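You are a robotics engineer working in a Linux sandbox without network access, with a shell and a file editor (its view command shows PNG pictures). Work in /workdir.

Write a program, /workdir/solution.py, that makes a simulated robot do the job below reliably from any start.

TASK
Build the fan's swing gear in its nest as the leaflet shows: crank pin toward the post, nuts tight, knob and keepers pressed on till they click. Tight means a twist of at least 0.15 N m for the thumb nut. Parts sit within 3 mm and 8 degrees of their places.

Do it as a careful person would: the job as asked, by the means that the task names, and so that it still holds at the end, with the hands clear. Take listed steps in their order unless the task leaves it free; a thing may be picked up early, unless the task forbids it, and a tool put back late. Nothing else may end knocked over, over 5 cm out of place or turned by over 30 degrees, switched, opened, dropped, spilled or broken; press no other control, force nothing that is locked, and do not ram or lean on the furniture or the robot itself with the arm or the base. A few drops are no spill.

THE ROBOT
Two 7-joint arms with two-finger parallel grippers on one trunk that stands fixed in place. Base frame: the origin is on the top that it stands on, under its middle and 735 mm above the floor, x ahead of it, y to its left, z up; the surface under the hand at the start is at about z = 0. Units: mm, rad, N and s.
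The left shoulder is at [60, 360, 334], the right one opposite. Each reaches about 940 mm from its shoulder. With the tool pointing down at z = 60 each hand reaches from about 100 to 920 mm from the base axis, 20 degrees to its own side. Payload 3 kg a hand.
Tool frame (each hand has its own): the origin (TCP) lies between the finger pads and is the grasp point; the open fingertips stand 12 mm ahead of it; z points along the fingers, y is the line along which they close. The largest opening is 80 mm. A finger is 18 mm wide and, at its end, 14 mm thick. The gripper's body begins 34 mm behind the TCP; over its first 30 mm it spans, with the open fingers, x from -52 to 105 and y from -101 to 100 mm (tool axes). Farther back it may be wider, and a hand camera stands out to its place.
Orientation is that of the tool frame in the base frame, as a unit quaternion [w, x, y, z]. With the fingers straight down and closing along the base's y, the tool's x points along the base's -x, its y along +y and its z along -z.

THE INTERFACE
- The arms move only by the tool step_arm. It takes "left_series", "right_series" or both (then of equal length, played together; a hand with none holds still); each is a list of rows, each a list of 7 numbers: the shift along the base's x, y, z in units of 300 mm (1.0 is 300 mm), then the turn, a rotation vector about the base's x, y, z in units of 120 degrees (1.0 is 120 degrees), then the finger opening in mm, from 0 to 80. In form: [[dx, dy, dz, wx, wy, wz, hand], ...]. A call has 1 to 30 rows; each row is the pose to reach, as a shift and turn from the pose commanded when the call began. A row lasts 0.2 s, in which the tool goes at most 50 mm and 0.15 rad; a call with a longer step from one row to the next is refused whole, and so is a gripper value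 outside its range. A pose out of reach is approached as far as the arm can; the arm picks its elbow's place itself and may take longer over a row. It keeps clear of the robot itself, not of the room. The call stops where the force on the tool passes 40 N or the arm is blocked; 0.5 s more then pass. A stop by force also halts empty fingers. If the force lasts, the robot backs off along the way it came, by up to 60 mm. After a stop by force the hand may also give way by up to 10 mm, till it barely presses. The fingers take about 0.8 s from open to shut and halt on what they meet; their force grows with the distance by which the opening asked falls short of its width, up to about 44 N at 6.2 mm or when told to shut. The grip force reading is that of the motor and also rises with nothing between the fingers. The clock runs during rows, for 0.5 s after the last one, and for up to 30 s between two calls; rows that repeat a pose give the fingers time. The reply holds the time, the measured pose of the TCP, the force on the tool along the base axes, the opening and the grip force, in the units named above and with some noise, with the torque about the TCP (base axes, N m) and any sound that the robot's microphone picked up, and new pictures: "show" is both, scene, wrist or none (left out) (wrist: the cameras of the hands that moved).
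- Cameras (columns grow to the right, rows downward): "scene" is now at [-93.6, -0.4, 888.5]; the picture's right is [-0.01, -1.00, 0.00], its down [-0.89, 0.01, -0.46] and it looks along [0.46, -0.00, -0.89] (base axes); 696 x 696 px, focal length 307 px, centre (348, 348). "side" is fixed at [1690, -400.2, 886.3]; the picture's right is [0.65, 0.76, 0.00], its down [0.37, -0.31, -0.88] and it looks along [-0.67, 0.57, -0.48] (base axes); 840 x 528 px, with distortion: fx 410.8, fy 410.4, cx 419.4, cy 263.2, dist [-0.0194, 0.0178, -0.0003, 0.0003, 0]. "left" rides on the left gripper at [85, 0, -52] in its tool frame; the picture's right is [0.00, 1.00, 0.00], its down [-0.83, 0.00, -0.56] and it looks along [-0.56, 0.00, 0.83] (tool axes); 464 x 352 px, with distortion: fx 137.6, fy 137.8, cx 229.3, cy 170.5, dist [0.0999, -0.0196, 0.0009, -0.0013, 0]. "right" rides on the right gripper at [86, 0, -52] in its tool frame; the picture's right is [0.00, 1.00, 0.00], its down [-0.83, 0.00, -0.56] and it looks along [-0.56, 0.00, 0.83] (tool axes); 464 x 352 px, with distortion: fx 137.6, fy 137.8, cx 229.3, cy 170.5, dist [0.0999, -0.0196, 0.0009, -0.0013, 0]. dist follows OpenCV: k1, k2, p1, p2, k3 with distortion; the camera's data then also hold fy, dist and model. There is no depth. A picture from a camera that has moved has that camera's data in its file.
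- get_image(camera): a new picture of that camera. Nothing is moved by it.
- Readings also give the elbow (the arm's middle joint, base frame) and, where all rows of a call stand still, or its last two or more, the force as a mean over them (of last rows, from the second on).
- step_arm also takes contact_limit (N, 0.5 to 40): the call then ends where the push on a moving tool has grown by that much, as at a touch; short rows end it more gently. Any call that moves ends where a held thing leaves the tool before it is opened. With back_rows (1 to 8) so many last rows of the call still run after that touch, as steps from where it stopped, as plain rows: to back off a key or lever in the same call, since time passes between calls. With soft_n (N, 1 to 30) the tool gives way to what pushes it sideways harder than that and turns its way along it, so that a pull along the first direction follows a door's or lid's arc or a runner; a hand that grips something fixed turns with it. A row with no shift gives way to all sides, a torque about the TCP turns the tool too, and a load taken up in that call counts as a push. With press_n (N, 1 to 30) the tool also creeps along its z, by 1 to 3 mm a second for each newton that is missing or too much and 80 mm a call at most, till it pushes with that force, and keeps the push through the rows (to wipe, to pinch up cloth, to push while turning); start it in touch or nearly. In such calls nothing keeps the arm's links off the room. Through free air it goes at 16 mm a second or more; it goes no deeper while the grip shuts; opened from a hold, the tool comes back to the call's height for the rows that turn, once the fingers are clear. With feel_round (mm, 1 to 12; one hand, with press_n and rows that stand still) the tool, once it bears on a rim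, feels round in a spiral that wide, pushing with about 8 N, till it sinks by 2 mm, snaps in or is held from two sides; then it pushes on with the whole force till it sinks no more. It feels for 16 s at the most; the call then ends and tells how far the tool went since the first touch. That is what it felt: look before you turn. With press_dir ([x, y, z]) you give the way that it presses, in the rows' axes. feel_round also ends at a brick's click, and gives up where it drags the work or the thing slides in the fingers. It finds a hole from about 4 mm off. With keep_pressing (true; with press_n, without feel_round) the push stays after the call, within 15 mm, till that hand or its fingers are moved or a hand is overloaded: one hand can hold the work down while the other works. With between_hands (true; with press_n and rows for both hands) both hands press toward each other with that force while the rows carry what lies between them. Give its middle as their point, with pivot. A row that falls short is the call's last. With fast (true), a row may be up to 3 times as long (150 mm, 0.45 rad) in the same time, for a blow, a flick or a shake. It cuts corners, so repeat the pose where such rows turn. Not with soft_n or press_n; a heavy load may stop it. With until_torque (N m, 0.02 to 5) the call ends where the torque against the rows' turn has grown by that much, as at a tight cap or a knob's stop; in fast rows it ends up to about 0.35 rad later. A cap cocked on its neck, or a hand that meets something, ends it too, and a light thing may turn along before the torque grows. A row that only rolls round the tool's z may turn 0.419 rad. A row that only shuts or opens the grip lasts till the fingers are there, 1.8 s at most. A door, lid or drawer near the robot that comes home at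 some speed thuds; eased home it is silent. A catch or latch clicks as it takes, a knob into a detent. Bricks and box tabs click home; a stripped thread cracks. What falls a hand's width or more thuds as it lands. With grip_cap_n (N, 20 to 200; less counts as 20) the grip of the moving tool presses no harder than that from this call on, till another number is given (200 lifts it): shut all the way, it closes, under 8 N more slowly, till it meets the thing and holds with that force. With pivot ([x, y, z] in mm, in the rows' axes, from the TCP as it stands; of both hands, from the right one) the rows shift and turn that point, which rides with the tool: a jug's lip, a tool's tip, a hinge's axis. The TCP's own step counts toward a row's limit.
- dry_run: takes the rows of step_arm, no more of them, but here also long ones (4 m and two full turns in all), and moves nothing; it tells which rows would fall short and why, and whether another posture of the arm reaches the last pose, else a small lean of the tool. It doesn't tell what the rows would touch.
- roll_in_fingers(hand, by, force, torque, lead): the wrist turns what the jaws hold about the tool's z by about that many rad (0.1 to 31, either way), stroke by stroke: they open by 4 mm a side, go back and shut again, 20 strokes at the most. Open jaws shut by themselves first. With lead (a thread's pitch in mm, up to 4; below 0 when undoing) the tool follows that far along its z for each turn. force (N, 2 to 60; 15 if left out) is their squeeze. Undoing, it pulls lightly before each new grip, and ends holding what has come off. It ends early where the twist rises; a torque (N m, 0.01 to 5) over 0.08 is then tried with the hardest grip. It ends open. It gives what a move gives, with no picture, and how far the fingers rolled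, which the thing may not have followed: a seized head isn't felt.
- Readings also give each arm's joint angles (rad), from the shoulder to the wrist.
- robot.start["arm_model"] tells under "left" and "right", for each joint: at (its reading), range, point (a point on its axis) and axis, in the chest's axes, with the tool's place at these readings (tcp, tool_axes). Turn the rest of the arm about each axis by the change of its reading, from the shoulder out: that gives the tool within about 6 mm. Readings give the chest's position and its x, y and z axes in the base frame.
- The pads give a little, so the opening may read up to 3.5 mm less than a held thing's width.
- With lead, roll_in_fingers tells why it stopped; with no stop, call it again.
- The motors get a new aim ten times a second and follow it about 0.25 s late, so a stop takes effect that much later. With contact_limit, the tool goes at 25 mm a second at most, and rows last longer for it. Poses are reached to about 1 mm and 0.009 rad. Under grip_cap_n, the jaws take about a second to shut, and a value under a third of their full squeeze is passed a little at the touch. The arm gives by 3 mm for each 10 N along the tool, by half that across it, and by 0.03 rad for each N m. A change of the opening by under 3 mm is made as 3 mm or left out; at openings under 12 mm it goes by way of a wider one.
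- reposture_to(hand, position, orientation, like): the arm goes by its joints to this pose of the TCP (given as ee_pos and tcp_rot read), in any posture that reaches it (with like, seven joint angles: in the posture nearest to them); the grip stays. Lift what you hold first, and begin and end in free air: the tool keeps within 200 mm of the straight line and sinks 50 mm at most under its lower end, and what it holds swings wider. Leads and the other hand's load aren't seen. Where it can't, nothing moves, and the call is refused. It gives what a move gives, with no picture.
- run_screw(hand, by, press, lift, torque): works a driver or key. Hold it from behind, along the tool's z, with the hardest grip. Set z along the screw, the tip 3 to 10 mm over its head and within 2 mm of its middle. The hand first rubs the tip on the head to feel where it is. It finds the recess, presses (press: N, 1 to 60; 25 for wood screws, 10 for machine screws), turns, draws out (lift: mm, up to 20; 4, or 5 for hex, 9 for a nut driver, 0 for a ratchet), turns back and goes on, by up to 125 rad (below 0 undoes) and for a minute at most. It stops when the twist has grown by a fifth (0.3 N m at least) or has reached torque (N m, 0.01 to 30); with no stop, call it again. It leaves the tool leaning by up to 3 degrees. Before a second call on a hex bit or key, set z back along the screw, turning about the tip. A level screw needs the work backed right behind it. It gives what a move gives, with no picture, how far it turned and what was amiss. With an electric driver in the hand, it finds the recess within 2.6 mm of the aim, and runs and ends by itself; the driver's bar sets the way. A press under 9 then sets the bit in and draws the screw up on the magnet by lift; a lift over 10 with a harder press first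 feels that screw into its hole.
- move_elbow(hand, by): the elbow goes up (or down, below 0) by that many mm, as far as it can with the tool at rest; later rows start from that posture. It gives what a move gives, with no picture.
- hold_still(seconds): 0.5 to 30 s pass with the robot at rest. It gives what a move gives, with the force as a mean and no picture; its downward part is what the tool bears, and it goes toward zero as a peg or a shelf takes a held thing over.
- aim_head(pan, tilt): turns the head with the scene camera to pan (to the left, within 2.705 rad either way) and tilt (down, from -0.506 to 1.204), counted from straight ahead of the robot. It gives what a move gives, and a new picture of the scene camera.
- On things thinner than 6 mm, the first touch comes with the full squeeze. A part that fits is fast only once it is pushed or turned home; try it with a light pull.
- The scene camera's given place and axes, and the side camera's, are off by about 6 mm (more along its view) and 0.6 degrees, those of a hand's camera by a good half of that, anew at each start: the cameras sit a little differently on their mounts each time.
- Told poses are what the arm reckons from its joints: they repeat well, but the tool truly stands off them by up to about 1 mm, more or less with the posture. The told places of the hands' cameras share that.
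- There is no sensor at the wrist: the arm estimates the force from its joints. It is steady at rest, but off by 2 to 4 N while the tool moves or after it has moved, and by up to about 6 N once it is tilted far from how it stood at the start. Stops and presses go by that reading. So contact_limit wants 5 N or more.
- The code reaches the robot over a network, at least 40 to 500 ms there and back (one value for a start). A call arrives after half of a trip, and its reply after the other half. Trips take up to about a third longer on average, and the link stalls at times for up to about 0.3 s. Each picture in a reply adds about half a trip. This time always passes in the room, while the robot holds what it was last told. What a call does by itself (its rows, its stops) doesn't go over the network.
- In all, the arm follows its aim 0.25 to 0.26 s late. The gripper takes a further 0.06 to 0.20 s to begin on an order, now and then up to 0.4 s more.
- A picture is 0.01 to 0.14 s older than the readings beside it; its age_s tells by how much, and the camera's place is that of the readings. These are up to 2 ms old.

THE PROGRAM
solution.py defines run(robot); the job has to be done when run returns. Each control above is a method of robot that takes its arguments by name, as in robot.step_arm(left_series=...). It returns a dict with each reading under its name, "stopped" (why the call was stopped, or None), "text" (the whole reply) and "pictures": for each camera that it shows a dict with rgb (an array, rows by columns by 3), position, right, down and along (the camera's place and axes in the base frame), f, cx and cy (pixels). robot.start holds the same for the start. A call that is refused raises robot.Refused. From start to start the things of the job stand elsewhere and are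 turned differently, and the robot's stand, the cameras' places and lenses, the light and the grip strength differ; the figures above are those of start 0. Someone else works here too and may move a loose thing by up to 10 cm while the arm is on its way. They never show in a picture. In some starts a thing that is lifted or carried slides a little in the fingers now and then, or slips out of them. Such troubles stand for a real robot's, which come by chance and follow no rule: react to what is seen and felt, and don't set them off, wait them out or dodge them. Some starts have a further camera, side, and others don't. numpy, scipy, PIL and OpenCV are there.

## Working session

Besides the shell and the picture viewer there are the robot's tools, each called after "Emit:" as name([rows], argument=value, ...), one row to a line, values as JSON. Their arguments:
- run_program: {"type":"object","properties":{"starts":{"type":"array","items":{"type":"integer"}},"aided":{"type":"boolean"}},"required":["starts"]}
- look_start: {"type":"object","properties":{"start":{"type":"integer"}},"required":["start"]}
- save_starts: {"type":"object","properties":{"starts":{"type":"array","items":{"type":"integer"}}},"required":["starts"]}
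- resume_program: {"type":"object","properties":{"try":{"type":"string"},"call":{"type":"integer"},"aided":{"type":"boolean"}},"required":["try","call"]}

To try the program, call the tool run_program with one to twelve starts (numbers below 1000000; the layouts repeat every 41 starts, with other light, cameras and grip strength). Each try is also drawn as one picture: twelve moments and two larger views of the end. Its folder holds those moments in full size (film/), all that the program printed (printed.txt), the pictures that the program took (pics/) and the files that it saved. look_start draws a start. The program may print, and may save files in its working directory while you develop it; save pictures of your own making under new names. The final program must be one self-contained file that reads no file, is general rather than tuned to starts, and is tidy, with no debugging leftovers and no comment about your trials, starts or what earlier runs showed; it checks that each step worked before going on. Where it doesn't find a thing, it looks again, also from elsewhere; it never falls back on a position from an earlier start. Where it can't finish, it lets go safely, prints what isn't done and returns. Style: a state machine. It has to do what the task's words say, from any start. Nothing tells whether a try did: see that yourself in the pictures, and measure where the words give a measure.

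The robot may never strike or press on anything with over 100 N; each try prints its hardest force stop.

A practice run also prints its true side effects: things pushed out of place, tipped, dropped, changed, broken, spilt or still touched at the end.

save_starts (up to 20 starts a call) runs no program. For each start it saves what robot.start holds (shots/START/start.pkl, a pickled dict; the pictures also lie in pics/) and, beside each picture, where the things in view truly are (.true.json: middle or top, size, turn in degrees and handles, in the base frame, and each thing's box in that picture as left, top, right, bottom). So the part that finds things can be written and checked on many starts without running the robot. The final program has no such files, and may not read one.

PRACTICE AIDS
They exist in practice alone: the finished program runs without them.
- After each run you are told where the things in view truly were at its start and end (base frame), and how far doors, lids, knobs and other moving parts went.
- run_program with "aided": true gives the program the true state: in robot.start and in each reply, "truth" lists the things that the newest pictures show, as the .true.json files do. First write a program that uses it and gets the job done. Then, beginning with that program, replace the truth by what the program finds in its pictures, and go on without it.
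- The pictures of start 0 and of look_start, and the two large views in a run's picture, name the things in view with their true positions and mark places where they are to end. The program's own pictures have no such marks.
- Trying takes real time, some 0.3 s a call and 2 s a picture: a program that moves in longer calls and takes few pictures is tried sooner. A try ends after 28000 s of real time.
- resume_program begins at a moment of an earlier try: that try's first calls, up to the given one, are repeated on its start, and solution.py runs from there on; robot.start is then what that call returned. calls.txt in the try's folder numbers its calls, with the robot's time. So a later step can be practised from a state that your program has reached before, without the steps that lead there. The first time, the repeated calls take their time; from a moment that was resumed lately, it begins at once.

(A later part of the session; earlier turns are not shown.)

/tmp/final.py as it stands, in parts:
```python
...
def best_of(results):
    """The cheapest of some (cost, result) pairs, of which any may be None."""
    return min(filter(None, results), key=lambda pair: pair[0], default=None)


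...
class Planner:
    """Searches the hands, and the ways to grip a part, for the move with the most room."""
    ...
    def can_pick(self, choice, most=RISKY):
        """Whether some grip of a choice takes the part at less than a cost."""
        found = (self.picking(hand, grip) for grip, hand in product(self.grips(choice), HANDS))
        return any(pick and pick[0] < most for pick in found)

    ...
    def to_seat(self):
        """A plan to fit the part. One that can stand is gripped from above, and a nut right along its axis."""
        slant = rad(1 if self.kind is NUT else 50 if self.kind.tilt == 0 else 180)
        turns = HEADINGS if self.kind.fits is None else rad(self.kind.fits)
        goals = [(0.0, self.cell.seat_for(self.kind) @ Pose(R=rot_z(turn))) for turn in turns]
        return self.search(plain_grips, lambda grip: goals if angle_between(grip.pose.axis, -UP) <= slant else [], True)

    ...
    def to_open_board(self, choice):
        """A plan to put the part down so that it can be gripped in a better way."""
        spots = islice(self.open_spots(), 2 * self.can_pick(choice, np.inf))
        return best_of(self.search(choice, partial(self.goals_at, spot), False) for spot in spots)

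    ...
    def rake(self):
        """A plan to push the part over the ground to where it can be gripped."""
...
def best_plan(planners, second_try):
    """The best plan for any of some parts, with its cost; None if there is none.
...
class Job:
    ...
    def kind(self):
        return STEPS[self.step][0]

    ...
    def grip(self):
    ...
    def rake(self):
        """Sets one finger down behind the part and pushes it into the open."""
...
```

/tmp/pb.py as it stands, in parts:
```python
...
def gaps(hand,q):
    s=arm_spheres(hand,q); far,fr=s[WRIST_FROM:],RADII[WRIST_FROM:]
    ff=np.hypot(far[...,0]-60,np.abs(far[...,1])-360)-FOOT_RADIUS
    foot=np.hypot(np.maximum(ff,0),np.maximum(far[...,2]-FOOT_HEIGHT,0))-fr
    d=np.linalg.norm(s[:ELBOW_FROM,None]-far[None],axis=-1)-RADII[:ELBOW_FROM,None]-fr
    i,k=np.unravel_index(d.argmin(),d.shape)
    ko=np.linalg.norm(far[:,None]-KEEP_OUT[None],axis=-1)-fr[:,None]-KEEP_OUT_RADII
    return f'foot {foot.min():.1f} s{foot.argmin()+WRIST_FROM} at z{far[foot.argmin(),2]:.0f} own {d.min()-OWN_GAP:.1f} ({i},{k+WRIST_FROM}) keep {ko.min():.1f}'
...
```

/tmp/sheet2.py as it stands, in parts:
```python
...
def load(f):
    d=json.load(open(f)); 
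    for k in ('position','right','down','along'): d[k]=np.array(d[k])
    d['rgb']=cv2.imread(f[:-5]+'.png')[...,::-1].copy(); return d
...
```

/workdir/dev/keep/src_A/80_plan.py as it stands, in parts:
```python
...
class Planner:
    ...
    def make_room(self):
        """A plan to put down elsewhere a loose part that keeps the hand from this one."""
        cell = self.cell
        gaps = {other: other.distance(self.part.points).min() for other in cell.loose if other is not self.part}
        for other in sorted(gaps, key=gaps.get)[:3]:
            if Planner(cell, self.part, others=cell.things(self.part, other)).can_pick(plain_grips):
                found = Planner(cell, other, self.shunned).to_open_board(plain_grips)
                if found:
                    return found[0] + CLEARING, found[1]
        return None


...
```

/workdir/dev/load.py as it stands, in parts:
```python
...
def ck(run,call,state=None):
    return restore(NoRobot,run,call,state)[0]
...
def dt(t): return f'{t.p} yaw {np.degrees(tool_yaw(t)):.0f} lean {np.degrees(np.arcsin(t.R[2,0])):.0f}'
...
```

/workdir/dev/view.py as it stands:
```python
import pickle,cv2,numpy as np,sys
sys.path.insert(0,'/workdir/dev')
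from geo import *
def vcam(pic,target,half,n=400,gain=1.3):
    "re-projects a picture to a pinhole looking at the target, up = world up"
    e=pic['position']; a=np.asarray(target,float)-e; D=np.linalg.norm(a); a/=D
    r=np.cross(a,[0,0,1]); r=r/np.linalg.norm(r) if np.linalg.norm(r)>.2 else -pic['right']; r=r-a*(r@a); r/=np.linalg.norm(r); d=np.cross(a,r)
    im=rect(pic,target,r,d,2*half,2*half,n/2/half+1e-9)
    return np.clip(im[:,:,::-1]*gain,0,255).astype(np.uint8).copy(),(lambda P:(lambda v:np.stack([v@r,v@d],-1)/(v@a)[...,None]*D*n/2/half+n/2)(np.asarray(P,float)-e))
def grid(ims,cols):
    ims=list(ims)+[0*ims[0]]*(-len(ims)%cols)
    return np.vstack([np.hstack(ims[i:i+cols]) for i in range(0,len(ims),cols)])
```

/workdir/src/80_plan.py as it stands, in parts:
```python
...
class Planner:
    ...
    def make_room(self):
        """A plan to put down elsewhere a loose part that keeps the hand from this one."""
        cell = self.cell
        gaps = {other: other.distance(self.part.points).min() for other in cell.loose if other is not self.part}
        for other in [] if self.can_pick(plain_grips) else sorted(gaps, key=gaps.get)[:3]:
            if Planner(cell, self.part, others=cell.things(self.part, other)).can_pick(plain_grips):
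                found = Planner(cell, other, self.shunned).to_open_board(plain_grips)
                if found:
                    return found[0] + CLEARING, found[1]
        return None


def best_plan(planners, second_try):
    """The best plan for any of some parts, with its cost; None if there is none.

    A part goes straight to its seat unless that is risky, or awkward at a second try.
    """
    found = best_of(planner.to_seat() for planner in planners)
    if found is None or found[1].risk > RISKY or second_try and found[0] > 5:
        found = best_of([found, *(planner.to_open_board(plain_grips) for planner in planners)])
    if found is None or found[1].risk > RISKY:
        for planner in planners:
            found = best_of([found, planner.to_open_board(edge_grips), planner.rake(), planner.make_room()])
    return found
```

```bash
cd /workdir && cat src/75_scout.py; cat dev/load.py
```

```text
# ---------------------------------------------------------------- keeping a map of the loose parts

# Large parts come first, so that no small one is seen in a corner of them.
SEARCH_ORDER = [LID, CRANK, SHAFT, LINK, SPINDLE, IDLER, WORM_GEAR, NUT, AXLE, KEEPER, KNOB, SPRING]
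NEAR_SPOTS = [(70, 330), (70, 120), (70, -180), (70, -380), (-130, -170), (-130, -400)]
FAR_SPOTS = [(0, -560), (-280, -130), (-280, 130), (-130, 100), (-130, 330), (0, 470)]
# Thin, shiny parts show less of their colour.
LEAST_CONTRAST = {SPRING: 0.27, SPINDLE: 0.35, AXLE: 0.35, SHAFT: 0.4}
# Deep in the case few edges show, while the bare spindle already has many of the spring's.
LEAST_SUPPORT = {SPINDLE: 0.3, WORM_GEAR: 0.18, SPRING: 0.49}


class Scout:
    """Finds the parts that are not on the map, and checks those that are."""

    def __init__(self, cell):
        self.cell = cell
        self.random = np.random.default_rng(0)
        self.case_pictures = []

    def missing(self):
        wanted = Counter(kind for kind, _ in STEPS)
        wanted.subtract(part.kind for part in self.cell.loose + self.cell.fitted)
        return [kind for kind in SEARCH_ORDER for _ in range(wanted[kind])]

    def close_up(self, kind, point, earlier, yaws=()):
        """One more picture of a place, with the hand above any part whose place is not known."""
        floor = max([LOOK_HEIGHT] + [BOARD_TOP + 15 + other.height for other in self.missing()])
        distance = max(80, 2.2 * kind.shape.radius + 30)
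        slant = rad(45 if earlier else 10)
        return self.cell.look_at(point, distance, slant, CLOSE_SIGHT, floor, yaws=yaws, unlike=earlier)

    def near(self, part):
        """Where close pictures show a part, within some mm of its place on the map, and how clearly (0: not at all)."""
        pictures, others = [], self.cell.things(part)
        shifts, spread = lattice(3, 3, 8, 1) + 4 * UP, (1, 1, 1, 0.03, 0.03, 0.03 * (part.kind.fits is not None))
        for _ in range(3):
            pictures.append(self.close_up(part.kind, part.centre, pictures))
            if len(pictures) > 1:
                shift = shifts[sum(picture.edge_match(part, shifts, others, 2) for picture in pictures).argmax()]
                fits = [fit_body(Part(part.kind, pose), pictures, spread, others, reaches=(2.5, 2, 1.5, 1.5))
                        for pose in (part.pose, part.pose.shifted(shift))]
                pose, support = fits[int(fits[1][1] > fits[0][1] + 0.03)]
                found = Part(part.kind, pose)
                dev('  near seat', found.centre - part.centre, np.degrees(rot_log(pose.R @ part.pose.R.T)), round(support, 2), 'TRUE', [(t[0] - part.centre, t[1:]) for t in true(pictures[-1], part.kind)])  #DEV
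                tint = np.hstack([picture.tint(part.colour)[picture.silhouette(found) > 0] for picture in pictures])
                seen = support > LEAST_SUPPORT.get(part.kind, 0.4) and tint.mean() > 0.15
                dev('    tint', round(tint.mean(), 2), seen)  #DEV
                if seen and found.lies_at(part.pose):
                    break
        return found, support * seen

    def settled(self, part):
        """A part that all but lies on the ground is laid on it. A round one that has fallen has its y made level."""
        if part.pose.axis[2] < 0.95 and angle_between(part.laid_down().axis, part.pose.axis) < rad(6):
            part.pose = part.laid_down()
        if part.kind.fits is None and abs(part.pose.axis[2]) < 0.999:
            part.pose = part.pose @ Pose(R=rot_z(np.arctan2(part.pose.R[2, 1], part.pose.R[2, 0])))
        gap = self.cell.height_of(part)
        if abs(gap) < 2.5:
            part.pose = part.pose.raised(-gap)
        return part

    def inspect(self, kind, point):
        """Looks closely at a place, and maps the part if it is there. Returns whether it is.

        A cap looks much the same from all sides, so it always gets a third look, end on if it lies.
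        """
        search, pictures, yaws = Search(self.cell, kind), [], ()
        for _ in range(3):
            pictures.append(self.close_up(kind, point, pictures, yaws))
            score, point = search.meeting_point(pictures[-2:], point)
            dev('  inspect', kind.name, point, round(score, 2))  #DEV
            if score < 0.1:
                return False
            if len(pictures) > 1:
                fit = search.best_fit(pictures, point)
                dev('  fit', kind.name, Part(kind, fit.pose).centre, fit.pose.axis, round(np.degrees(fit.pose.yaw)), np.round(fit[::2] + fit[3:], 2), true(pictures[-1], kind))  #DEV
                if kind in CAPS and len(pictures) < 3:
                    x, y, z = fit.pose.axis
                    yaws = np.arctan2(y, x) + vec(0, np.pi) if abs(z) < 0.7 else ()
                elif fit.contrast > LEAST_CONTRAST.get(kind, 0.5) and fit.support > 0.35 and fit.score > 0.75:
                    self.cell.loose.append(self.settled(Part(kind, fit.pose)))
                    return True
        return False

    def note_case(self):
        """Takes pictures of the whole case, by which a part of its colour can be found if it falls there."""
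        middle, pictures = self.cell.board((0, -10, 35)), []
        for slant in rad([10, 40]):
            pictures.append(self.cell.look_at(middle, 130, slant, CLOSE_SIGHT, unlike=pictures))
        self.case_pictures = pictures

    def search_case(self, kind):
        """Looks for a part where the case's pictures have changed. Its edges decide whether it is there."""
        cell, search = self.cell, Search(self.cell, kind)
        pictures = [cell.look_from(*picture.view, picture) for picture in self.case_pictures]
        score, point = max((search.meeting_point(pictures, cell.board((0, y, 0))) for y in (-70, -10, 50)),
                           key=lambda pair: pair[0])
        dev('  on case', kind.name, point, round(score, 2), [(p.n, p.before.n) for p in pictures], true(pictures[-1], kind))  #DEV
        close_ups = []
        while score > 0.1 and len(close_ups) < 3:
            close_ups.append(self.close_up(kind, point, close_ups))
            if len(close_ups) > 1:
                fit = search.best_fit(pictures + close_ups, point)
                dev('  fit on case', kind.name, Part(kind, fit.pose).centre, fit.pose.axis, round(np.degrees(fit.pose.yaw)), np.round(fit[::2] + fit[3:], 2), [p.n for p in close_ups])  #DEV
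                if fit.support > 0.45:
                    cell.loose.append(self.settled(Part(kind, fit.pose)))
                    return

    def follow_up(self, kind, views, rejected):
        """Inspects the likeliest places at which some pictures show a kind of part."""
        search, tries = Search(self.cell, kind), 0
        sightings = [seen for view in views for seen in search.sightings(view)]
        for _, point in sorted(sightings, key=lambda seen: -seen[0]):
            if tries < 3 and all(np.linalg.norm(point - old) > 30 for old in rejected):
                dev('  sighting', kind.name, point, round(_, 2))  #DEV
                tries += 1
                try:
                    if self.inspect(kind, point):
                        return
                except NoView:
                    pass
                rejected.append(point)

    def look_over(self, spots, rejected):
        """Takes a picture of each of some places, and follows up what they show of the missing parts."""
        if self.missing():
            views = [self.cell.look_at(spot + self.random.normal(0, 10, 3) * (1, 1, 0), 150, rad(28)) for spot in spots]
            for kind in self.missing():
                self.follow_up(kind, views, rejected[kind])

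    def survey(self, wanted, last_seen):
        """Looks for the missing parts where one was last seen, on the case, and then in rounds over the table."""
        board, rejected = self.cell.board, defaultdict(list)
        if last_seen is not None:
            self.look_over([vec(*last_seen[:2], board.p[2])], rejected)
        if self.case_pictures and wanted in self.missing():
            self.search_case(wanted)
        for spots in (NEAR_SPOTS, FAR_SPOTS, NEAR_SPOTS):
            self.look_over([board((*spot, 0)) for spot in spots], rejected)
import glob,pickle,sys,time
for f in sorted(glob.glob('/workdir/src/*.py')): exec(compile(open(f).read(),f,'exec'))
sys.path.insert(0,'/workdir/dev')
import view as V
np.set_printoptions(precision=2,suppress=True,linewidth=200)
def q2R(q): return Rotation.from_quat([q[1],q[2],q[3],q[0]]).as_matrix()
def overlay(p,B,half,n=400,centre=None,gain=1.1,dots=True):
    p.rgb; c=p.camera; d={**p.data,'position':c.p,'right':c.R[:,0],'down':c.R[:,1],'along':c.R[:,2]}
    Bs=B if isinstance(B,list) else [B]
    im,f=V.vcam(d,Bs[0].centre if centre is None else centre,half,n,gain)
    for b in Bs if dots else ():
        for u in f(b.pose(p.visible_edges(b,[o for o in Bs if o is not b])[0])): cv2.circle(im,tuple(np.clip((u*16),-1e6,1e6).astype(int).tolist()),10,(255,0,255),-1,cv2.LINE_AA,4)
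    return im[:n,:n]
exec(open('/workdir/dev/harness.py').read())
class NoRobot:
    start=None; Refused=Exception
def ck(run,call,state=None):
    return restore(NoRobot,run,call,state)[0]
def entries(run):
    f=open(f'/workdir/runs/{run}/log.pkl','rb')
    while f.peek(1):
        e=pickle.load(f)
        if isinstance(e,list): yield from e
        else: yield e
class Lazy(Picture):
    def __init__(s,data,lens,opening):
        s.data,s.lens,s.opening=data,lens,opening; s.told=camera_pose(data); s.tool=s.told@lens.on_tool.inv()
    @cached_property
    def rgb(s):
        if s.data['rgb'].ndim<3: s.data['rgb']=cv2.imdecode(s.data['rgb'],1)
        return np.asarray(s.data['rgb'],np.float32)
def pics(run,j):
    out=[]
    for e in entries(run):
        p=Lazy(e['data'],j.cell.lenses[e['hand']],e['opening']); p.truth,p.tag,p.hand,p.call=e['truth'],e['tag'],e['hand'],e['call']; p.n=len(out); out.append(p)
    for l in j.cell.lenses.values():
        if 'board_chroma' not in vars(l): l.board_chroma=np.median(np.vstack([j.cell.bare_board(p) for p in out if p.lens is l and p.tag in('cal','survey')] or [np.array([[.16,-.31]])]),0)
    return out
def dt(t): return f'{t.p} yaw {np.degrees(tool_yaw(t)):.0f} lean {np.degrees(np.arcsin(t.R[2,0])):.0f}'
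def last(run):
    c=pickle.load(open(f'/workdir/runs/{run}/ck.pkl','rb')); k=max(c); return revive(NoRobot,c[k])
```

```bash
cd /workdir && grep -n "plan\|Step\|raked\|fit " runs/044_start468/printed.txt | tail -50; cat > /tmp/n3.py <<'E'
exec(open('/workdir/dev/load.py').read())
run,call=sys.argv[1],int(sys.argv[2])
j=ck(run,call,'choose'); c=j.cell
def show(l,f): print(l,f and (round(f[0],2),f[1].part.kind.name,'seat' if f[1].to_seat else 'rake' if f[1].place_posture is None else 'board',round(f[1].risk,1),f[1].hand,dt(f[1].part.pose@f[1].grip.pose),'->',dt(f[1].goal@f[1].grip.pose)),flush=True)
pls=[Planner(c,p,j.shunned) for p in c.loose if p.kind is j.kind]
print(j.kind.name,j.setbacks,len(j.shunned))
for pl in pls:
    print('PART',pl.part.centre,pl.part.pose.axis)
    t=time.time()
    show('seat',pl.to_seat()); print(pl.can_pick(plain_grips),pl.can_pick(plain_grips,np.inf)); show('open',pl.to_open_board(plain_grips)); show('edge',pl.to_open_board(edge_grips)); show('rake',pl.rake()); print(time.time()-t)
show('best',best_plan(pls,bool(j.shunned)))
E
python3 /tmp/n3.py 044_start468 506
```

```text
thumb nut 2 2
PART [ 189.55 -394.33    8.68] [-0.52  0.02  0.85]
seat None
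False True
open (np.float64(20.26), 'thumb nut', 'board', np.float64(9.7), 'left', '[ 192.34 -394.42   18.27] yaw 178 lean -29', '->', '[ 380.14 -347.47   30.16] yaw -90 lean -30')
edge (np.float64(20.16), 'thumb nut', 'board', np.float64(9.6), 'left', '[ 191.75 -394.4    22.59] yaw 178 lean -29', '->', '[ 448.   -346.7    33.72] yaw -60 lean -38')
rake (np.float64(19.0), 'thumb nut', 'rake', np.float64(5.7), 'right', '[ 192.64 -420.     28.35] yaw -17 lean 45', '->', '[ 175.33 -477.45   28.35] yaw -17 lean 45')
11.984398126602173
PART [ 291.76 -281.95   18.5 ] [-0. -0. -1.]
seat None
True True
open (np.float64(25.19), 'thumb nut', 'board', np.float64(0.7), 'right', '[ 297.5  -280.17   27.81] yaw 17 lean 45', '->', '[ 380.13 -338.91   32.52] yaw 90 lean -38')
edge (np.float64(25.48), 'thumb nut', 'board', np.float64(1.0), 'right', '[ 299.88 -283.8    31.4 ] yaw -13 lean 53', '->', '[ 380.13 -343.36   32.94] yaw 90 lean -38')
rake (np.float64(9.23), 'thumb nut', 'rake', np.float64(0.6), 'left', '[ 294.42 -258.19   25.5 ] yaw -6 lean 0', '->', '[ 298.32 -223.41   25.5 ] yaw -6 lean 0')
40.79080104827881
best (np.float64(9.23), 'thumb nut', 'rake', np.float64(0.6), 'left', '[ 294.42 -258.19   25.5 ] yaw -6 lean 0', '->', '[ 298.32 -223.41   25.5 ] yaw -6 lean 0')
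```

```bash
cd /workdir && ls runs/044_start468/ ; cat pr.sh; ls runs | tail -30; find runs/044_start468 -name "printed*" 
```

```text
calls.txt
ck.pkl
dev.txt
film
film.png
log.pkl
pics
printed.txt
solution.py
trace.pkl
#!/bin/bash
sed 's/"\(left\|right\) joints allow[^"]*",\?//; s/; the commanded pose [^]]*//; s/the force on the tool changed by as much as was asked/CONTACT/' /workdir/runs/$1*/printed.txt | cut -c1-${2:-250}
041_start419
041_start420
041_start421
041_start422
041_start423
041_start424
041_start425
041_start426
041_start427
041_start437
042_start451
042_start452
042_start453
042_start454
042_start455
042_start456
042_start457
042_start458
042_start459
042_start464
044_start460
044_start461
044_start462
044_start463
044_start465
044_start466
044_start467
044_start468
044_start469
044_start470
runs/044_start468/printed.txt
```

```bash
cd /workdir && cat runs/044_start468/printed.txt | cut -c1-200 | tail -20;  grep -n "plan\|Step\|raked\|fit \|width" runs/044_start468/dev.txt | cut -c1-220| tail -50
```

```text
step 8 t 1416 cpu 612 MB 397 ['2 the right arm was stopped: stopped (right hand):', '2 the right arm did not get through: stopped in ro', '8 the left arm was stopped: stopped (left hand): t', 'gave up
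51:  fit keeper [ 335.41 -405.76   17.43] [0. 0. 1.] 0 [1.79 0.84 0.75] [(([ 470., -270.,   18.]), -151.0, 0), (([ 335., -405.,   18.]), -90.0, 0)]
57:  fit pull knob [ 260.65 -368.6    20.79] [0. 0. 1.] 0 [1.93 0.84 0.86] [(([ 261., -368.,   21.]), -139.0, 0)]
62:  fit pull knob [ 260.94 -368.58   21.02] [0. 0. 1.] 0 [1.88 0.83 0.83] [(([ 261., -368.,   21.]), -139.0, 0)]
66:  fit clutch spring [ 229.3  -276.59   17.35] [ 0. -0.  1.] -33 [1.28 0.6  0.62] [(([ 229., -276.,   17.]), 36.0, 0)]
68:  plan 4.02 True risk 1.3 right [258.79 117.96  34.38] yaw 0 lean -0 -> [318.88   0.89  41.5 ] yaw 0 lean -0
72:  width 12.5 [ 0.5 -0.8 -1.5] [0.03 0.17 0.48]
86:  plan 0.7 True risk 0.3 right [269.68 269.45  48.  ] yaw 100 lean 0 -> [359.91 -44.48  51.  ] yaw 40 lean 0
90:  width 4.8 [-0.2  0.3  0.6] [-0.1   0.09  0.26]
108:  plan 0.34 True risk 0.3 right [269.73 199.45  60.  ] yaw 40 lean 0 -> [359.89 -18.48  63.  ] yaw 50 lean 0
112:  width 7.7 [ 1.7 -0.5 -1. ] [0.21 0.36 0.3 ]
122:  fit clutch spindle [282.56 140.61  17.5 ] [ 0.11 -0.99 -0.1 ] 61 [1.08 0.67 0.5 ] [(([283., 142.,  18.]), 133.0, 95)]
124:  plan 4.88 False risk 0.4 right [280.55 159.34  25.93] yaw 96 lean -5 -> [409.31  99.54  25.7 ] yaw -0 lean 0
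129:  width 13.4 [-0.8 -0.3  0.8] [ 0.19  0.42 -0.63]
136:  fit clutch spindle [389.56  95.52  18.01] [-0.99  0.05 -0.1 ] 33 [1.3  0.69 0.58] [(([390.,  96.,  18.]), 81.0, 95)]
139:  plan 8.28 True risk 2.7 right [376.36  96.2   27.85] yaw -3 lean -28 -> [365.37  -8.98  58.74] yaw 60 lean 68
144:  width 6.4 [-2.4 -0.6 -0.5] [-0.25  0.19 -0.45]
154:  fit clutch spindle [455.4   88.7   17.63] [ 0.99 -0.14 -0.1 ] -152 [1.31 0.71 0.55] [(([455.,  91.,  18.]), 77.0, 95)]
156:  plan 3.85 False risk 0.3 left [465.45  87.32  25.58] yaw -8 lean -2 -> [380.42  99.54  28.13] yaw 180 lean -7
161:  width 6.7 [-0.5 -0.5  1.4] [-0.19  0.12 -0.88]
168:  fit clutch spindle [390.74  98.4   17.88] [-1.   -0.01 -0.1 ] -35 [1.3  0.68 0.6 ] [(([391.,  99.,  18.]), -97.0, 95)]
171:  plan 8.08 True risk 2.5 right [377.52  98.24  27.85] yaw 1 lean -28 -> [365.37  -8.98  58.74] yaw 60 lean 68
176:  width 6.4 [-0.3  0.3 -0.5] [-0.18  0.34 -0.25]
194:  plan 2.37 True risk 0.5 left [407.14 352.94  36.  ] yaw -40 lean 0 -> [359.91 -44.48  48.  ] yaw -40 lean 0
198:  width 13.8 [-0.4  0.4  1.2] [ 0.41  0.33 -0.16]
214:  plan 0.89 True risk 0.3 left [504.67 207.43  61.5 ] yaw -59 lean 0 -> [359.94 -74.48  64.5 ] yaw 130 lean 0
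218:  width 20.5 [-0.7 -0.2 -0.5] [0.56 0.26 0.4 ]
234:  plan 2.39 True risk 0.5 right [335.13 166.53  34.5 ] yaw 42 lean 0 -> [359.89 -18.48  52.5 ] yaw 90 lean 0
238:  width 13.4 [-1.1 -2.  -1.8] [-0.19  0.21  0.41]
254:  plan 2.66 True risk 0.3 left [ 229.83 -276.01   25.95] yaw -133 lean -8 -> [359.89 -17.7   59.95] yaw -90 lean -7
258:  width 11.5 [-2.3  1.4  1.3] [ 0.1  -0.11  0.24]
276:  plan 0.86 True risk 0.4 right [ 457.86 -377.44   31.  ] yaw 49 lean 0 -> [359.9  -27.48  57.  ] yaw 90 lean 0
280:  width 57.9 [-0.8 -0.5  0.8] [-0.05  0.4   0.34]
298:  plan 1.05 True risk 0.4 left [ 293.09 -313.35   27.  ] yaw -50 lean 0 -> [400.92 -50.45  75.  ] yaw 0 lean 0
302:  width 24.0 [1.5 0.  1.7] [-0.13 -0.13 -0.25]
312:  fit thumb nut [ 323.18 -295.79   19.41] [-0.  0. -1.] 21 [1.52 0.86 0.54] [(([ 323., -295.,   19.]), 102.0, 180), (([ 189., -394.,    9.]), -58.0, 29)]
314:  plan 9.51 False risk 0.7 left [ 301.31 -286.15   25.5 ] yaw -114 lean -0 -> [ 269.28 -272.04   25.5 ] yaw -114 lean -0
319:  raked [-35.19  15.96   0.  ] [-32.    14.51  -0.  ] [ 0.6  0.  -0.2]
323:  fit thumb nut [ 291.76 -281.95   19.29] [ 0.  0. -1.] 147 [1.66 0.9  0.59] [(([ 292., -282.,   19.]), 102.0, 180), (([ 189., -394.,    9.]), -58.0, 29)]
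326:  plan 9.23 False risk 0.6 left [ 294.42 -258.19   25.5 ] yaw -6 lean 0 -> [ 298.32 -223.41   25.5 ] yaw -6 lean 0
331:  raked [ 3.67 38.71  0.  ] [ 3.34 35.22 -0.  ] [-0.7 -0.3 -0.1]
335:  fit thumb nut [ 295.21 -247.99   19.21] [-0.  0. -1.] 153 [1.69 0.9  0.6 ] [(([ 295., -248.,   19.]), 102.0, 180), (([ 189., -394.,    9.]), -58.0, 29)]
338:  plan 9.29 False risk 0.7 left [ 293.07 -224.18   25.5 ] yaw 5 lean -0 -> [ 289.94 -189.32   25.5 ] yaw 5 lean -0
343:  raked [-4.04 38.51  0.  ] [-3.68 35.03 -0.  ] [-1.3  0.4 -0.4]
347:  fit thumb nut [ 291.01 -214.59   19.31] [ 0.  0. -1.] 145 [1.7  0.9  0.62] [(([ 291., -214.,   19.]), 113.0, 180), (([ 189., -394.,    9.]), -58.0, 29)]
350:  plan 9.32 False risk 0.7 left [ 287.04 -191.02   25.5 ] yaw 10 lean 0 -> [ 281.21 -156.51   25.5 ] yaw 10 lean 0
355:  raked [-7.2  37.88  0.  ] [-6.55 34.44 -0.  ] [0.5 1.  0.3]
359:  fit thumb nut [ 284.64 -181.52   19.43] [ 0.  0. -1.] 180 [1.73 0.88 0.69] [(([ 285., -181.,   19.]), 118.0, 180), (([ 189., -394.,    9.]), -58.0, 29)]
362:  plan 9.28 False risk 0.7 left [ 281.07 -157.88   25.5 ] yaw 9 lean 0 -> [ 275.84 -123.27   25.5 ] yaw 9 lean 0
367:  raked [-6.34 38.16  0.  ] [-5.76 34.71 -0.  ] [ 1.4 -1.3  1.2]
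371:  fit thumb nut [ 279.58 -148.33   19.09] [ 0. -0. -1.] -147 [1.72 0.75 0.72] [(([ 280., -148.,   19.]), 116.0, 180), (([ 189., -394.,    9.]), -58.0, 29)]
```

```bash
cd /workdir && python3 - <<'E'
f='src/80_plan.py'; s=open(f).read()
s=s.replace("for other in [] if self.can_pick(plain_grips) else sorted(gaps, key=gaps.get)[:3]:","for other in sorted(gaps, key=gaps.get)[:3]:")
s=s.replace("""            found = best_of([found, planner.to_open_board(edge_grips), planner.rake(), planner.make_room()])
""","""            found = best_of([found, planner.to_open_board(edge_grips)])
            if not planner.can_pick(plain_grips):
                found = best_of([found, planner.rake(), planner.make_room()])
""")
open(f,'w').write(s)
f='src/75_scout.py'; s=open(f).read()
s=s.replace("if fit.support > 0.45:","if fit.support > 0.53:")
open(f,'w').write(s)
E
(python3 /tmp/n3.py 044_start468 506 | tail -1) & (python3 /tmp/n3.py 039_start27 523 2>&1 | tail -9); wait; grep -h "fit on case" runs/04[2-4]*/dev.txt | cut -c1-200
```

```text
pull knob 0 0
PART [ 173.31 -321.49   10.14] [ 1.    0.03 -0.  ]
seat None
False False
open None
edge (np.float64(17.77), 'pull knob', 'board', np.float64(8.6), 'left', '[ 186.54 -321.11   18.2 ] yaw -178 lean -30', '->', '[ 336.17 -237.09   36.34] yaw 30 lean 53')
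rake (np.float64(13.04), 'pull knob', 'rake', np.float64(1.6), 'left', '[ 185.04 -294.64   18.47] yaw -178 lean -30', '->', '[ 183.31 -234.67   18.47] yaw -178 lean -30')
16.44631052017212
best (np.float64(13.04), 'pull knob', 'rake', np.float64(1.6), 'left', '[ 185.04 -294.64   18.47] yaw -178 lean -30', '->', '[ 183.31 -234.67   18.47] yaw -178 lean -30')
best (np.float64(19.0), 'thumb nut', 'rake', np.float64(5.7), 'right', '[ 192.64 -420.     28.35] yaw -17 lean 45', '->', '[ 175.33 -477.45   28.35] yaw -17 lean 45')
  fit on case lid [344.57  81.47  67.21] [-0.35 -0.62  0.7 ] 158 [0.21 0.34 0.1 ]
  fit on case lid [365.12  64.54  82.81] [0. 0. 1.] -74 [0.23 0.32 0.13]
  fit on case lid [365.79  67.17  76.84] [-0.08 -0.27  0.96] -61 [0.26 0.31 0.23]
  fit on case pull knob [379.36  89.33  24.76] [0.94 0.33 0.  ] 19 [0.44 0.21 0.15]
  fit on case worm shaft [355.06   4.76  34.86] [1.   0.09 0.03] -165 [1.04 0.37 0.65]
  fit on case clutch spindle [384.13  -6.93  41.02] [0.28 0.9  0.33] 72 [0.79 0.4  0.6 ]
  fit on case link [363.89   4.03  38.14] [-0.01 -0.43  0.9 ] 0 [0.36 0.14 0.49]
  fit on case link [364.83 -81.51  27.64] [-0.01 -0.03  1.  ] 82 [0.03 0.07 0.36]
  fit on case link [354.97   5.78  33.44] [-0.   -0.43  0.9 ] 0 [0.33 0.22 0.6 ]
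  fit on case pull knob [343.19  45.05  69.7 ] [-0.29 -0.96 -0.  ] -107 [0.86 0.37 0.6 ]
  fit on case pull knob [343.25  44.99  69.77] [-0.3  -0.95 -0.  ] -107 [0.8  0.36 0.55]
  fit on case pull knob [343.35  45.    69.83] [-0.31 -0.95 -0.  ] -108 [0.77 0.37 0.54]
  fit on case worm shaft [300.49 140.9   44.22] [ 0.49 -0.87 -0.  ] 30 [0.54 0.26 0.48]
  fit on case worm shaft [298.02 148.09  41.35] [ 0.43 -0.89  0.13] 114 [0.52 0.21 0.46]
  fit on case worm shaft [303.22 141.28  41.33] [ 0.58 -0.8  -0.14] -54 [0.57 0.22 0.54]
  fit on case lid [386.34  67.03  55.23] [-0.   -0.22 -0.97] 88 [0.32 0.42 0.13]
  fit on case lid [385.86  52.79  59.48] [-0.03 -0.01 -1.  ] -60 [0.36 0.43 0.17]
  fit on case lid [390.04  80.81  43.24] [-0.11 -0.31 -0.95] 102 [0.32 0.42 0.1 ]
  fit on case pull knob [375.79  61.56  30.07] [0. 0. 1.] 0 [0.1  0.17 0.19]
  fit on case clutch spindle [311.02 131.74  41.31] [0. 0. 1.] 0 [0.4  0.09 0.57]
  fit on case crank gear [307.52  78.9   45.16] [-0.46  0.09 -0.88] 153 [0.31 0.34 0.31]
  fit on case crank gear [310.11  73.88  49.47] [ 0.45 -0.48  0.75] 154 [0.68 0.38 0.64]
  fit on case lid [292.57  83.57  60.47] [-0.36 -0.62  0.69] -24 [0.06 0.14 0.22]
  fit on case crank gear [320.15  79.44  52.54] [-0.01  0.02 -1.  ] -114 [0.23 0.28 0.27]
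  fit on case pull knob [306.56  87.33  54.65] [-0.32 -0.9  -0.29] -108 [0.31 0.3  0.39]
  fit on case crank gear [367.96  25.6   49.97] [ 0.5  -0.42  0.76] -96 [0.79 0.4  0.6 ]
  fit on case crank gear [366.97  31.59  48.18] [-0.09  0.93  0.34] 23 [0.36 0.4  0.23]
  fit on case crank gear [367.84  25.52  49.43] [ 0.49 -0.43  0.75] -97 [0.82 0.43 0.57]
  fit on case pull knob [368.51  40.28  56.93] [-0.71 -0.11  0.7 ] -174 [0.44 0.36 0.27]
  fit on case clutch spring [364.69  -5.99  20.43] [-1.   -0.02  0.  ] 91 [0.33 0.09 0.12]
  fit on case crank gear [364.77  21.49  49.25] [0.02 0.65 0.76] -82 [1.1  0.62 0.78]
  fit on case clutch spring [341.85  87.14  41.07] [-0.77  0.19  0.61] 160 [0.62 0.32 0.51]
  fit on case clutch spring [339.78  83.25  36.65] [ 0.28 -0.72  0.63] -49 [0.5  0.41 0.46]
  fit on case pull knob [341.18  85.06  32.93] [0.14 0.99 0.  ] 82 [0.29 0.21 0.54]
  fit on case clutch spring [340.32  83.41  36.31] [ 0.17 -0.77  0.62] 98 [0.47 0.35 0.46]
  fit on case crank gear [364.05  33.82  52.9 ] [0.18 0.41 0.89] -86 [0.73 0.41 0.53]
  fit on case crank gear [363.89  33.74  52.84] [0.19 0.42 0.89] -84 [0.77 0.43 0.61]
  fit on case crank gear [364.32  33.79  52.72] [0.16 0.43 0.89] -129 [0.6  0.36 0.47]
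  fit on case lid [311.85  50.97  78.37] [ 0.1  -0.05 -0.99] -90 [0.5  0.4  0.33] [95, 96]
  fit on case lid [312.55  52.1   65.46] [-0.   -0.15  0.99] -89 [0.83 0.39 0.87] [95, 96, 97]
  fit on case link [332.91  19.46  62.56] [-0. -0.  1.] 95 [0.95 0.34 0.79] [133, 134]
  fit on case link [332.9   19.56  62.55] [-0.02 -0.    1.  ] -85 [0.95 0.33 0.78] [138, 139]
  fit on case link [332.86  19.5   62.63] [-0.02 -0.    1.  ] -85 [0.95 0.34 0.76] [143, 144]
  fit on case link [332.85  19.56  62.52] [-0.03  0.    1.  ] 95 [0.94 0.32 0.79] [148, 149]
  fit on case link [332.94  19.48  62.52] [-0.01 -0.    1.  ] 95 [0.94 0.32 0.75] [153, 154]
  fit on case worm shaft [365.39   5.87  53.59] [0. 0. 1.] 0 [0.28 0.05 0.32] [46, 47]
  fit on case worm shaft [366.34  11.25  44.23] [ 1.   -0.01 -0.02] -1 [0.57 0.19 0.59] [46, 47, 48]
  fit on case clutch spring [360.11  32.61  51.97] [0. 0. 1.] 0 [0.62 0.21 0.71] [117, 118]
  fit on case lid [359.4    4.28  48.96] [0. 0. 1.] -90 [0.78 0.41 0.88] [129, 130]
  fit on case worm shaft [324.13 -10.74  39.1 ] [0.84 0.01 0.54] 24 [0.98 0.42 0.75] [49, 50]
  fit on case clutch spindle [377.84 -18.9   40.9 ] [0.41 0.91 0.07] 67 [0.38 0.23 0.51] [73, 74]
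  fit on case clutch spindle [ 334.28 -110.86   40.93] [0. 0. 1.] 0 [0.32 0.22 0.24] [86, 87]
  fit on case clutch spindle [ 351.98 -112.68   44.9 ] [0.87 0.12 0.48] 0 [0.29 0.26 0.29] [86, 87, 88]
  fit on case worm shaft [360.45 -19.14  44.2 ] [ 1.   -0.04 -0.06] 177 [0.94 0.35 0.69] [51, 52]
  fit on case clutch spindle [331.5  -23.61  43.19] [0. 0. 1.] 0 [0.32 0.13 0.31] [88, 89]
  fit on case clutch spindle [343.2  -23.73  36.69] [-0.87 -0.03  0.48] -170 [0.44 0.24 0.49] [88, 89, 90]
  fit on case link [379.6   54.3   62.51] [-0.04 -0.    1.  ] 91 [0.75 0.37 0.57] [122, 123]
  fit on case pull knob [377.9  121.31  68.96] [0.03 0.01 1.  ] 0 [0.8  0.25 0.61] [138, 139]
  fit on case worm shaft [348.76 -62.62  54.26] [ 0.93 -0.04  0.36] 1 [0.69 0.18 0.49] [50, 51]
  fit on case worm shaft [355.27 -61.44  42.23] [ 1.   -0.    0.01] 0 [0.8  0.26 0.64] [61, 62]
  fit on case clutch spindle [363.39 -67.56  32.13] [ 0.87 -0.03  0.48] 6 [0.65 0.04 0.49] [84, 85]
  fit on case clutch spindle [371.6  -63.14  42.85] [0. 0. 1.] 0 [0.48 0.1  0.43] [91, 92]
  fit on case clutch spindle [371.63 -63.42  43.13] [0. 0. 1.] 0 [0.41 0.09 0.4 ] [91, 92, 93]
  fit on case clutch spindle [362.84 -69.62  37.66] [-0.95  0.05 -0.31] 180 [0.3  0.1  0.45] [131, 132]
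  fit on case clutch spindle [355.74 -68.95  29.34] [0.87 0.02 0.48] -7 [0.59 0.08 0.47] [137, 138]
  fit on case clutch spindle [314.25  64.56  39.46] [0.94 0.33 0.02] 124 [0.39 0.18 0.47] [59, 60]
  fit on case crank gear [291.73  70.    55.98] [0.01 0.   1.  ] -96 [0.8  0.4  0.56] [92, 93]
  fit on case clutch spring [298.38  87.47  40.91] [-0.83  0.53  0.17] 121 [0.37 0.25 0.57] [114, 115]
  fit on case clutch spring [298.38  87.76  40.92] [-0.83  0.53  0.19] 144 [0.42 0.25 0.54] [120, 121]
  fit on case clutch spring [298.65  87.55  42.13] [-0.87  0.5   0.  ] -120 [0.36 0.24 0.45] [126, 127]
  fit on case clutch spring [298.64  87.18  41.89] [ 0.88 -0.47  0.  ] 62 [0.26 0.19 0.47] [126, 127, 128]
  fit on case clutch spring [299.23  88.22  41.28] [-0.83  0.55  0.08] 149 [0.39 0.23 0.6 ] [132, 133]
  fit on case clutch spring [298.24  87.48  41.22] [-0.83  0.51  0.21] -45 [0.38 0.25 0.6 ] [138, 139]
  fit on case crank gear [342.3   21.76  47.41] [0. 0. 1.] 16 [0.46 0.17 0.33] [85, 86]
  fit on case crank gear [366.85  16.28  40.86] [0. 0. 1.] -11 [0.05 0.1  0.32] [85, 86, 87]
```

```bash
cd /workdir && grep -l "fit thumb nut.*-1\.\] " runs/*/dev.txt runs/*/printed.txt 2>/dev/null; cat dev/harness.py | head -150; cat dev/run_full.py; grep -n "^48[0-9]\|^49[0-9]" runs/044_start468/calls.txt | cut -c1-150
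```

```text
runs/028_start8/dev.txt
runs/029_start17/dev.txt
runs/031_start46/dev.txt
runs/032_start95/dev.txt
runs/044_start468/dev.txt


import pickle,time,re,copy,io
np.set_printoptions(precision=2,suppress=True,linewidth=200)
DEV_SETBACKS=12;LOG=[];TRACE=[];CK={};TRUTH={};CALLS=[0]
KINDS={k.name:k for k,_ in STEPS}
TN={'gear case lid':'lid','swing link':'link','link keeper':'keeper'}
class Counted:
    def __init__(s,r): s.r=r; s.start=r.start; s.Refused=r.Refused
    def __getattr__(s,n):
        f=getattr(s.r,n)
        def g(**k):
            try: r=f(**k)
            except s.Refused as e: TRACE.append((CALLS[0],n,k,'refused '+str(e))); raise
            CALLS[0]+=1; TRACE.append((CALLS[0],n,k,{a:b for a,b in r.items() if a!='pictures'}))
            snd=[l for l in r.get('text','').split('\n') if re.search('heard|slid|slip|left the|crack',l)]
            if snd: print('   SOUND',CALLS[0],snd)
            return r
        return g
def photo(s,hand):
    r=s.robot.get_image(camera=hand); d=r['pictures'][hand]
    p=Picture(d,s.lenses[hand],s.arms[hand].width); p.n=len(LOG); p.truth=r.get('truth')
    e=dict(hand=hand,data={**d,'rgb':cv2.imencode('.png',np.asarray(d['rgb']))[1]},opening=p.opening,truth=p.truth,tag=getattr(s,'tag',''),t=s.reply['time_s'],call=CALLS[0])
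    with open('log.pkl','ab') as f: pickle.dump(e,f)
    LOG.append(0); return p
Cell.photo=photo
def pack(o):
    if isinstance(o,Pose): return ('#P',o.p,o.R)
    if isinstance(o,Part): return ('#Part',o.kind.name,pack(o.pose),{k:pack(v) for k,v in vars(o).items() if k not in('kind','pose','shape','colour')},id(o))
    if isinstance(o,Plan): return ('#Plan',{k:pack(v) for k,v in o._asdict().items()})
    if isinstance(o,Grip): return ('#G',pack(o.pose),o.width)
    if isinstance(o,Kind): return ('#K',o.name)
    if isinstance(o,Picture): return ('#None',)
    if isinstance(o,(list,tuple)): return type(o)(pack(x) for x in o)
    if isinstance(o,dict): return {k:pack(v) for k,v in o.items()}
    return o
def unpack(o,memo):
    if isinstance(o,tuple) and o and isinstance(o[0],str) and o[0][0]=='#':
        if o[0]=='#None': return None
        if o[0]=='#P': return Pose(o[1],o[2])
        if o[0]=='#K': return KINDS[o[1]]
        if o[0]=='#Part':
            if o[4] not in memo:
                memo[o[4]]=Part(KINDS[o[1]],unpack(o[2],memo)); vars(memo[o[4]]).update(unpack(o[3],memo))
            return memo[o[4]]
        if o[0]=='#G': return Grip(unpack(o[1],memo),o[2],0)
        d=unpack(o[1],memo)
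        if 'grasp' in d: d['grip']=Grip(d.pop('grasp'),d['part'].kind.width,0)
        d.setdefault('opening',d['grip'].wide); d.setdefault('risk',0)
        return Plan(**d)
    if isinstance(o,(list,tuple)): return type(o)(unpack(x,memo) for x in o)
    if isinstance(o,dict): return {k:unpack(v,memo) for k,v in o.items()}
    return o
def snapshot(j):
    c=j.cell
    return copy.deepcopy(pack(dict(job={k:v for k,v in vars(j).items() if k not in('robot','cell','scout') and not callable(v) or isinstance(v,Pose)},
        cell={k:v for k,v in vars(c).items() if k not in('robot','reply','arms','lenses','case')},case=c.case.pose,views=[(p.n,p.view) for p in j.scout.case_pictures],reply={k:v for k,v in c.reply.items() if k!='pictures'},
        arms={h:{k:v for k,v in vars(a).items() if k not in('cell','robot')} for h,a in c.arms.items()},lenses={h:vars(l) for h,l in c.lenses.items()})))
def revive(robot,d):
    d=unpack(d,{}); j=Job.__new__(Job); c=j.cell=Cell.__new__(Cell); j.robot=c.robot=robot
    vars(j).update(d['job']); vars(c).update(d['cell']); c.reply=d['reply']; c.case=Body(CASE,d['case']); c.arms={}; c.lenses={}
    for h in HANDS:
        a=c.arms[h]=Arm.__new__(Arm); a.cell,a.robot=c,robot; vars(a).update(d['arms'][h])
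        l=c.lenses[h]=Lens.__new__(Lens); vars(l).update(d['lenses'][h])
        if 'error' in vars(l): l.correction=nudge(vars(l).pop('error'))
    j.scout=Scout(c); j.scout.old_views=d.get('views',[]); return j
def restore(robot,run,call,state=None):
    ck=pickle.load(open(f'/workdir/runs/{run}/ck.pkl','rb')); CK.update({k:v for k,v in ck.items() if k[0]<=call})
    key=[k for k in ck if k[0]==call and state in(None,k[2])][0]; CALLS[0]=call
    j=revive(Counted(robot),ck[key])
    if j.scout.old_views:
        f=open(f'/workdir/runs/{run}/log.pkl','rb'); E=[]
        while f.peek(1): E.append(pickle.load(f))
        for n,view in j.scout.old_views:
            e=E[n]; p=Picture({**e['data'],'rgb':cv2.imdecode(e['data']['rgb'],1)},j.cell.lenses[e['hand']],e['opening']); p.n,p.view=n,view; j.scout.case_pictures.append(p)
    return j,getattr(j,key[2])
def dump(j):
    pickle.dump(CK,open('ck.pkl','wb')); pickle.dump(TRACE,open('trace.pkl','wb'))
def drive(j,state,until=None):
    try:
        while state:
            n=state.__name__; j.cell.tag=f'{j.step} {n}'; CK[CALLS[0],j.step,n]=snapshot(j)
            print(f'[{CALLS[0]}] t={j.cell.reply["time_s"]:.0f} cpu={time.process_time():.0f} pic={len(LOG)} step {j.step} {STEPS[j.step][0].name if j.step<len(STEPS) else ""}: {n}')
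            if until and until(j,n): break
            try: state=state()
            except (Trouble,j.robot.Refused) as t:
                print('  TROUBLE',j.step,t); j.setbacks+=1; state=j.recover
            if state and j.setbacks>DEV_SETBACKS: print('  TROUBLE gave up'); state=j.give_up()
    finally: dump(j)
def extra(r):
    keys=('time_s','left_','right_','chest','head','truth','picture')
    return [l for l in r['text'].split('\n') if not l.startswith(keys)]
def true(p,kind): return [(np.array(t['centre']),t.get('yaw'),t.get('tilt')) for t in (p.truth or []) if TN.get(t['name'],t['name'])==kind.name]
def dt(t): return f'{t.p} yaw {np.degrees(tool_yaw(t)):.0f} lean {np.degrees(np.arcsin(t.R[2,0])):.0f}'
def dev(*a): print(*[re.sub(r'np\.float\d\d|array','',str(x)) for x in a],flush=True)
def practise(start):
    import sys,traceback
    out=sys.stdout; sys.stdout=open('dev.txt','w'); j,state,*until=start()
    try: drive(j,state,*until)
    except Exception: traceback.print_exc(file=sys.stdout); traceback.print_exc(limit=-2,file=out)
    finally: sys.stdout.close(); sys.stdout=out
    print('step',j.step,'t',round(j.cell.reply['time_s']),'cpu',round(time.process_time()),'MB',__import__('resource').getrusage(0).ru_maxrss//1024,[l[10:60] for l in open('dev.txt').read().split('\n') if 'TROUBLE' in l or 'in its seat' in l][:8])
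def run(robot):
    def start():
        j=Job(Counted(robot)); return j,j.find_case
    practise(start)
480:480 1069.0 s get_image
481:481 1070.6 s reposture_to
482:482 1072.3 s step_arm
483:483 1072.6 s get_image
484:484 1074.3 s step_arm
485:485 1077.5 s reposture_to
486:486 1079.6 s reposture_to
487:487 1081.2 s step_arm
488:488 1081.5 s get_image
489:489 1112.8 s step_arm
490:490 1114.5 s reposture_to
491:491 1116.5 s reposture_to
492:492 1120.2 s step_arm
493:493 1120.5 s get_image
494:494 1121.7 s step_arm
495:495 1124.0 s step_arm
496:496 1128.0 s step_arm
497:497 1129.0 s step_arm
498:498 1130.5 s step_arm
499:499 1133.3 s reposture_to
```

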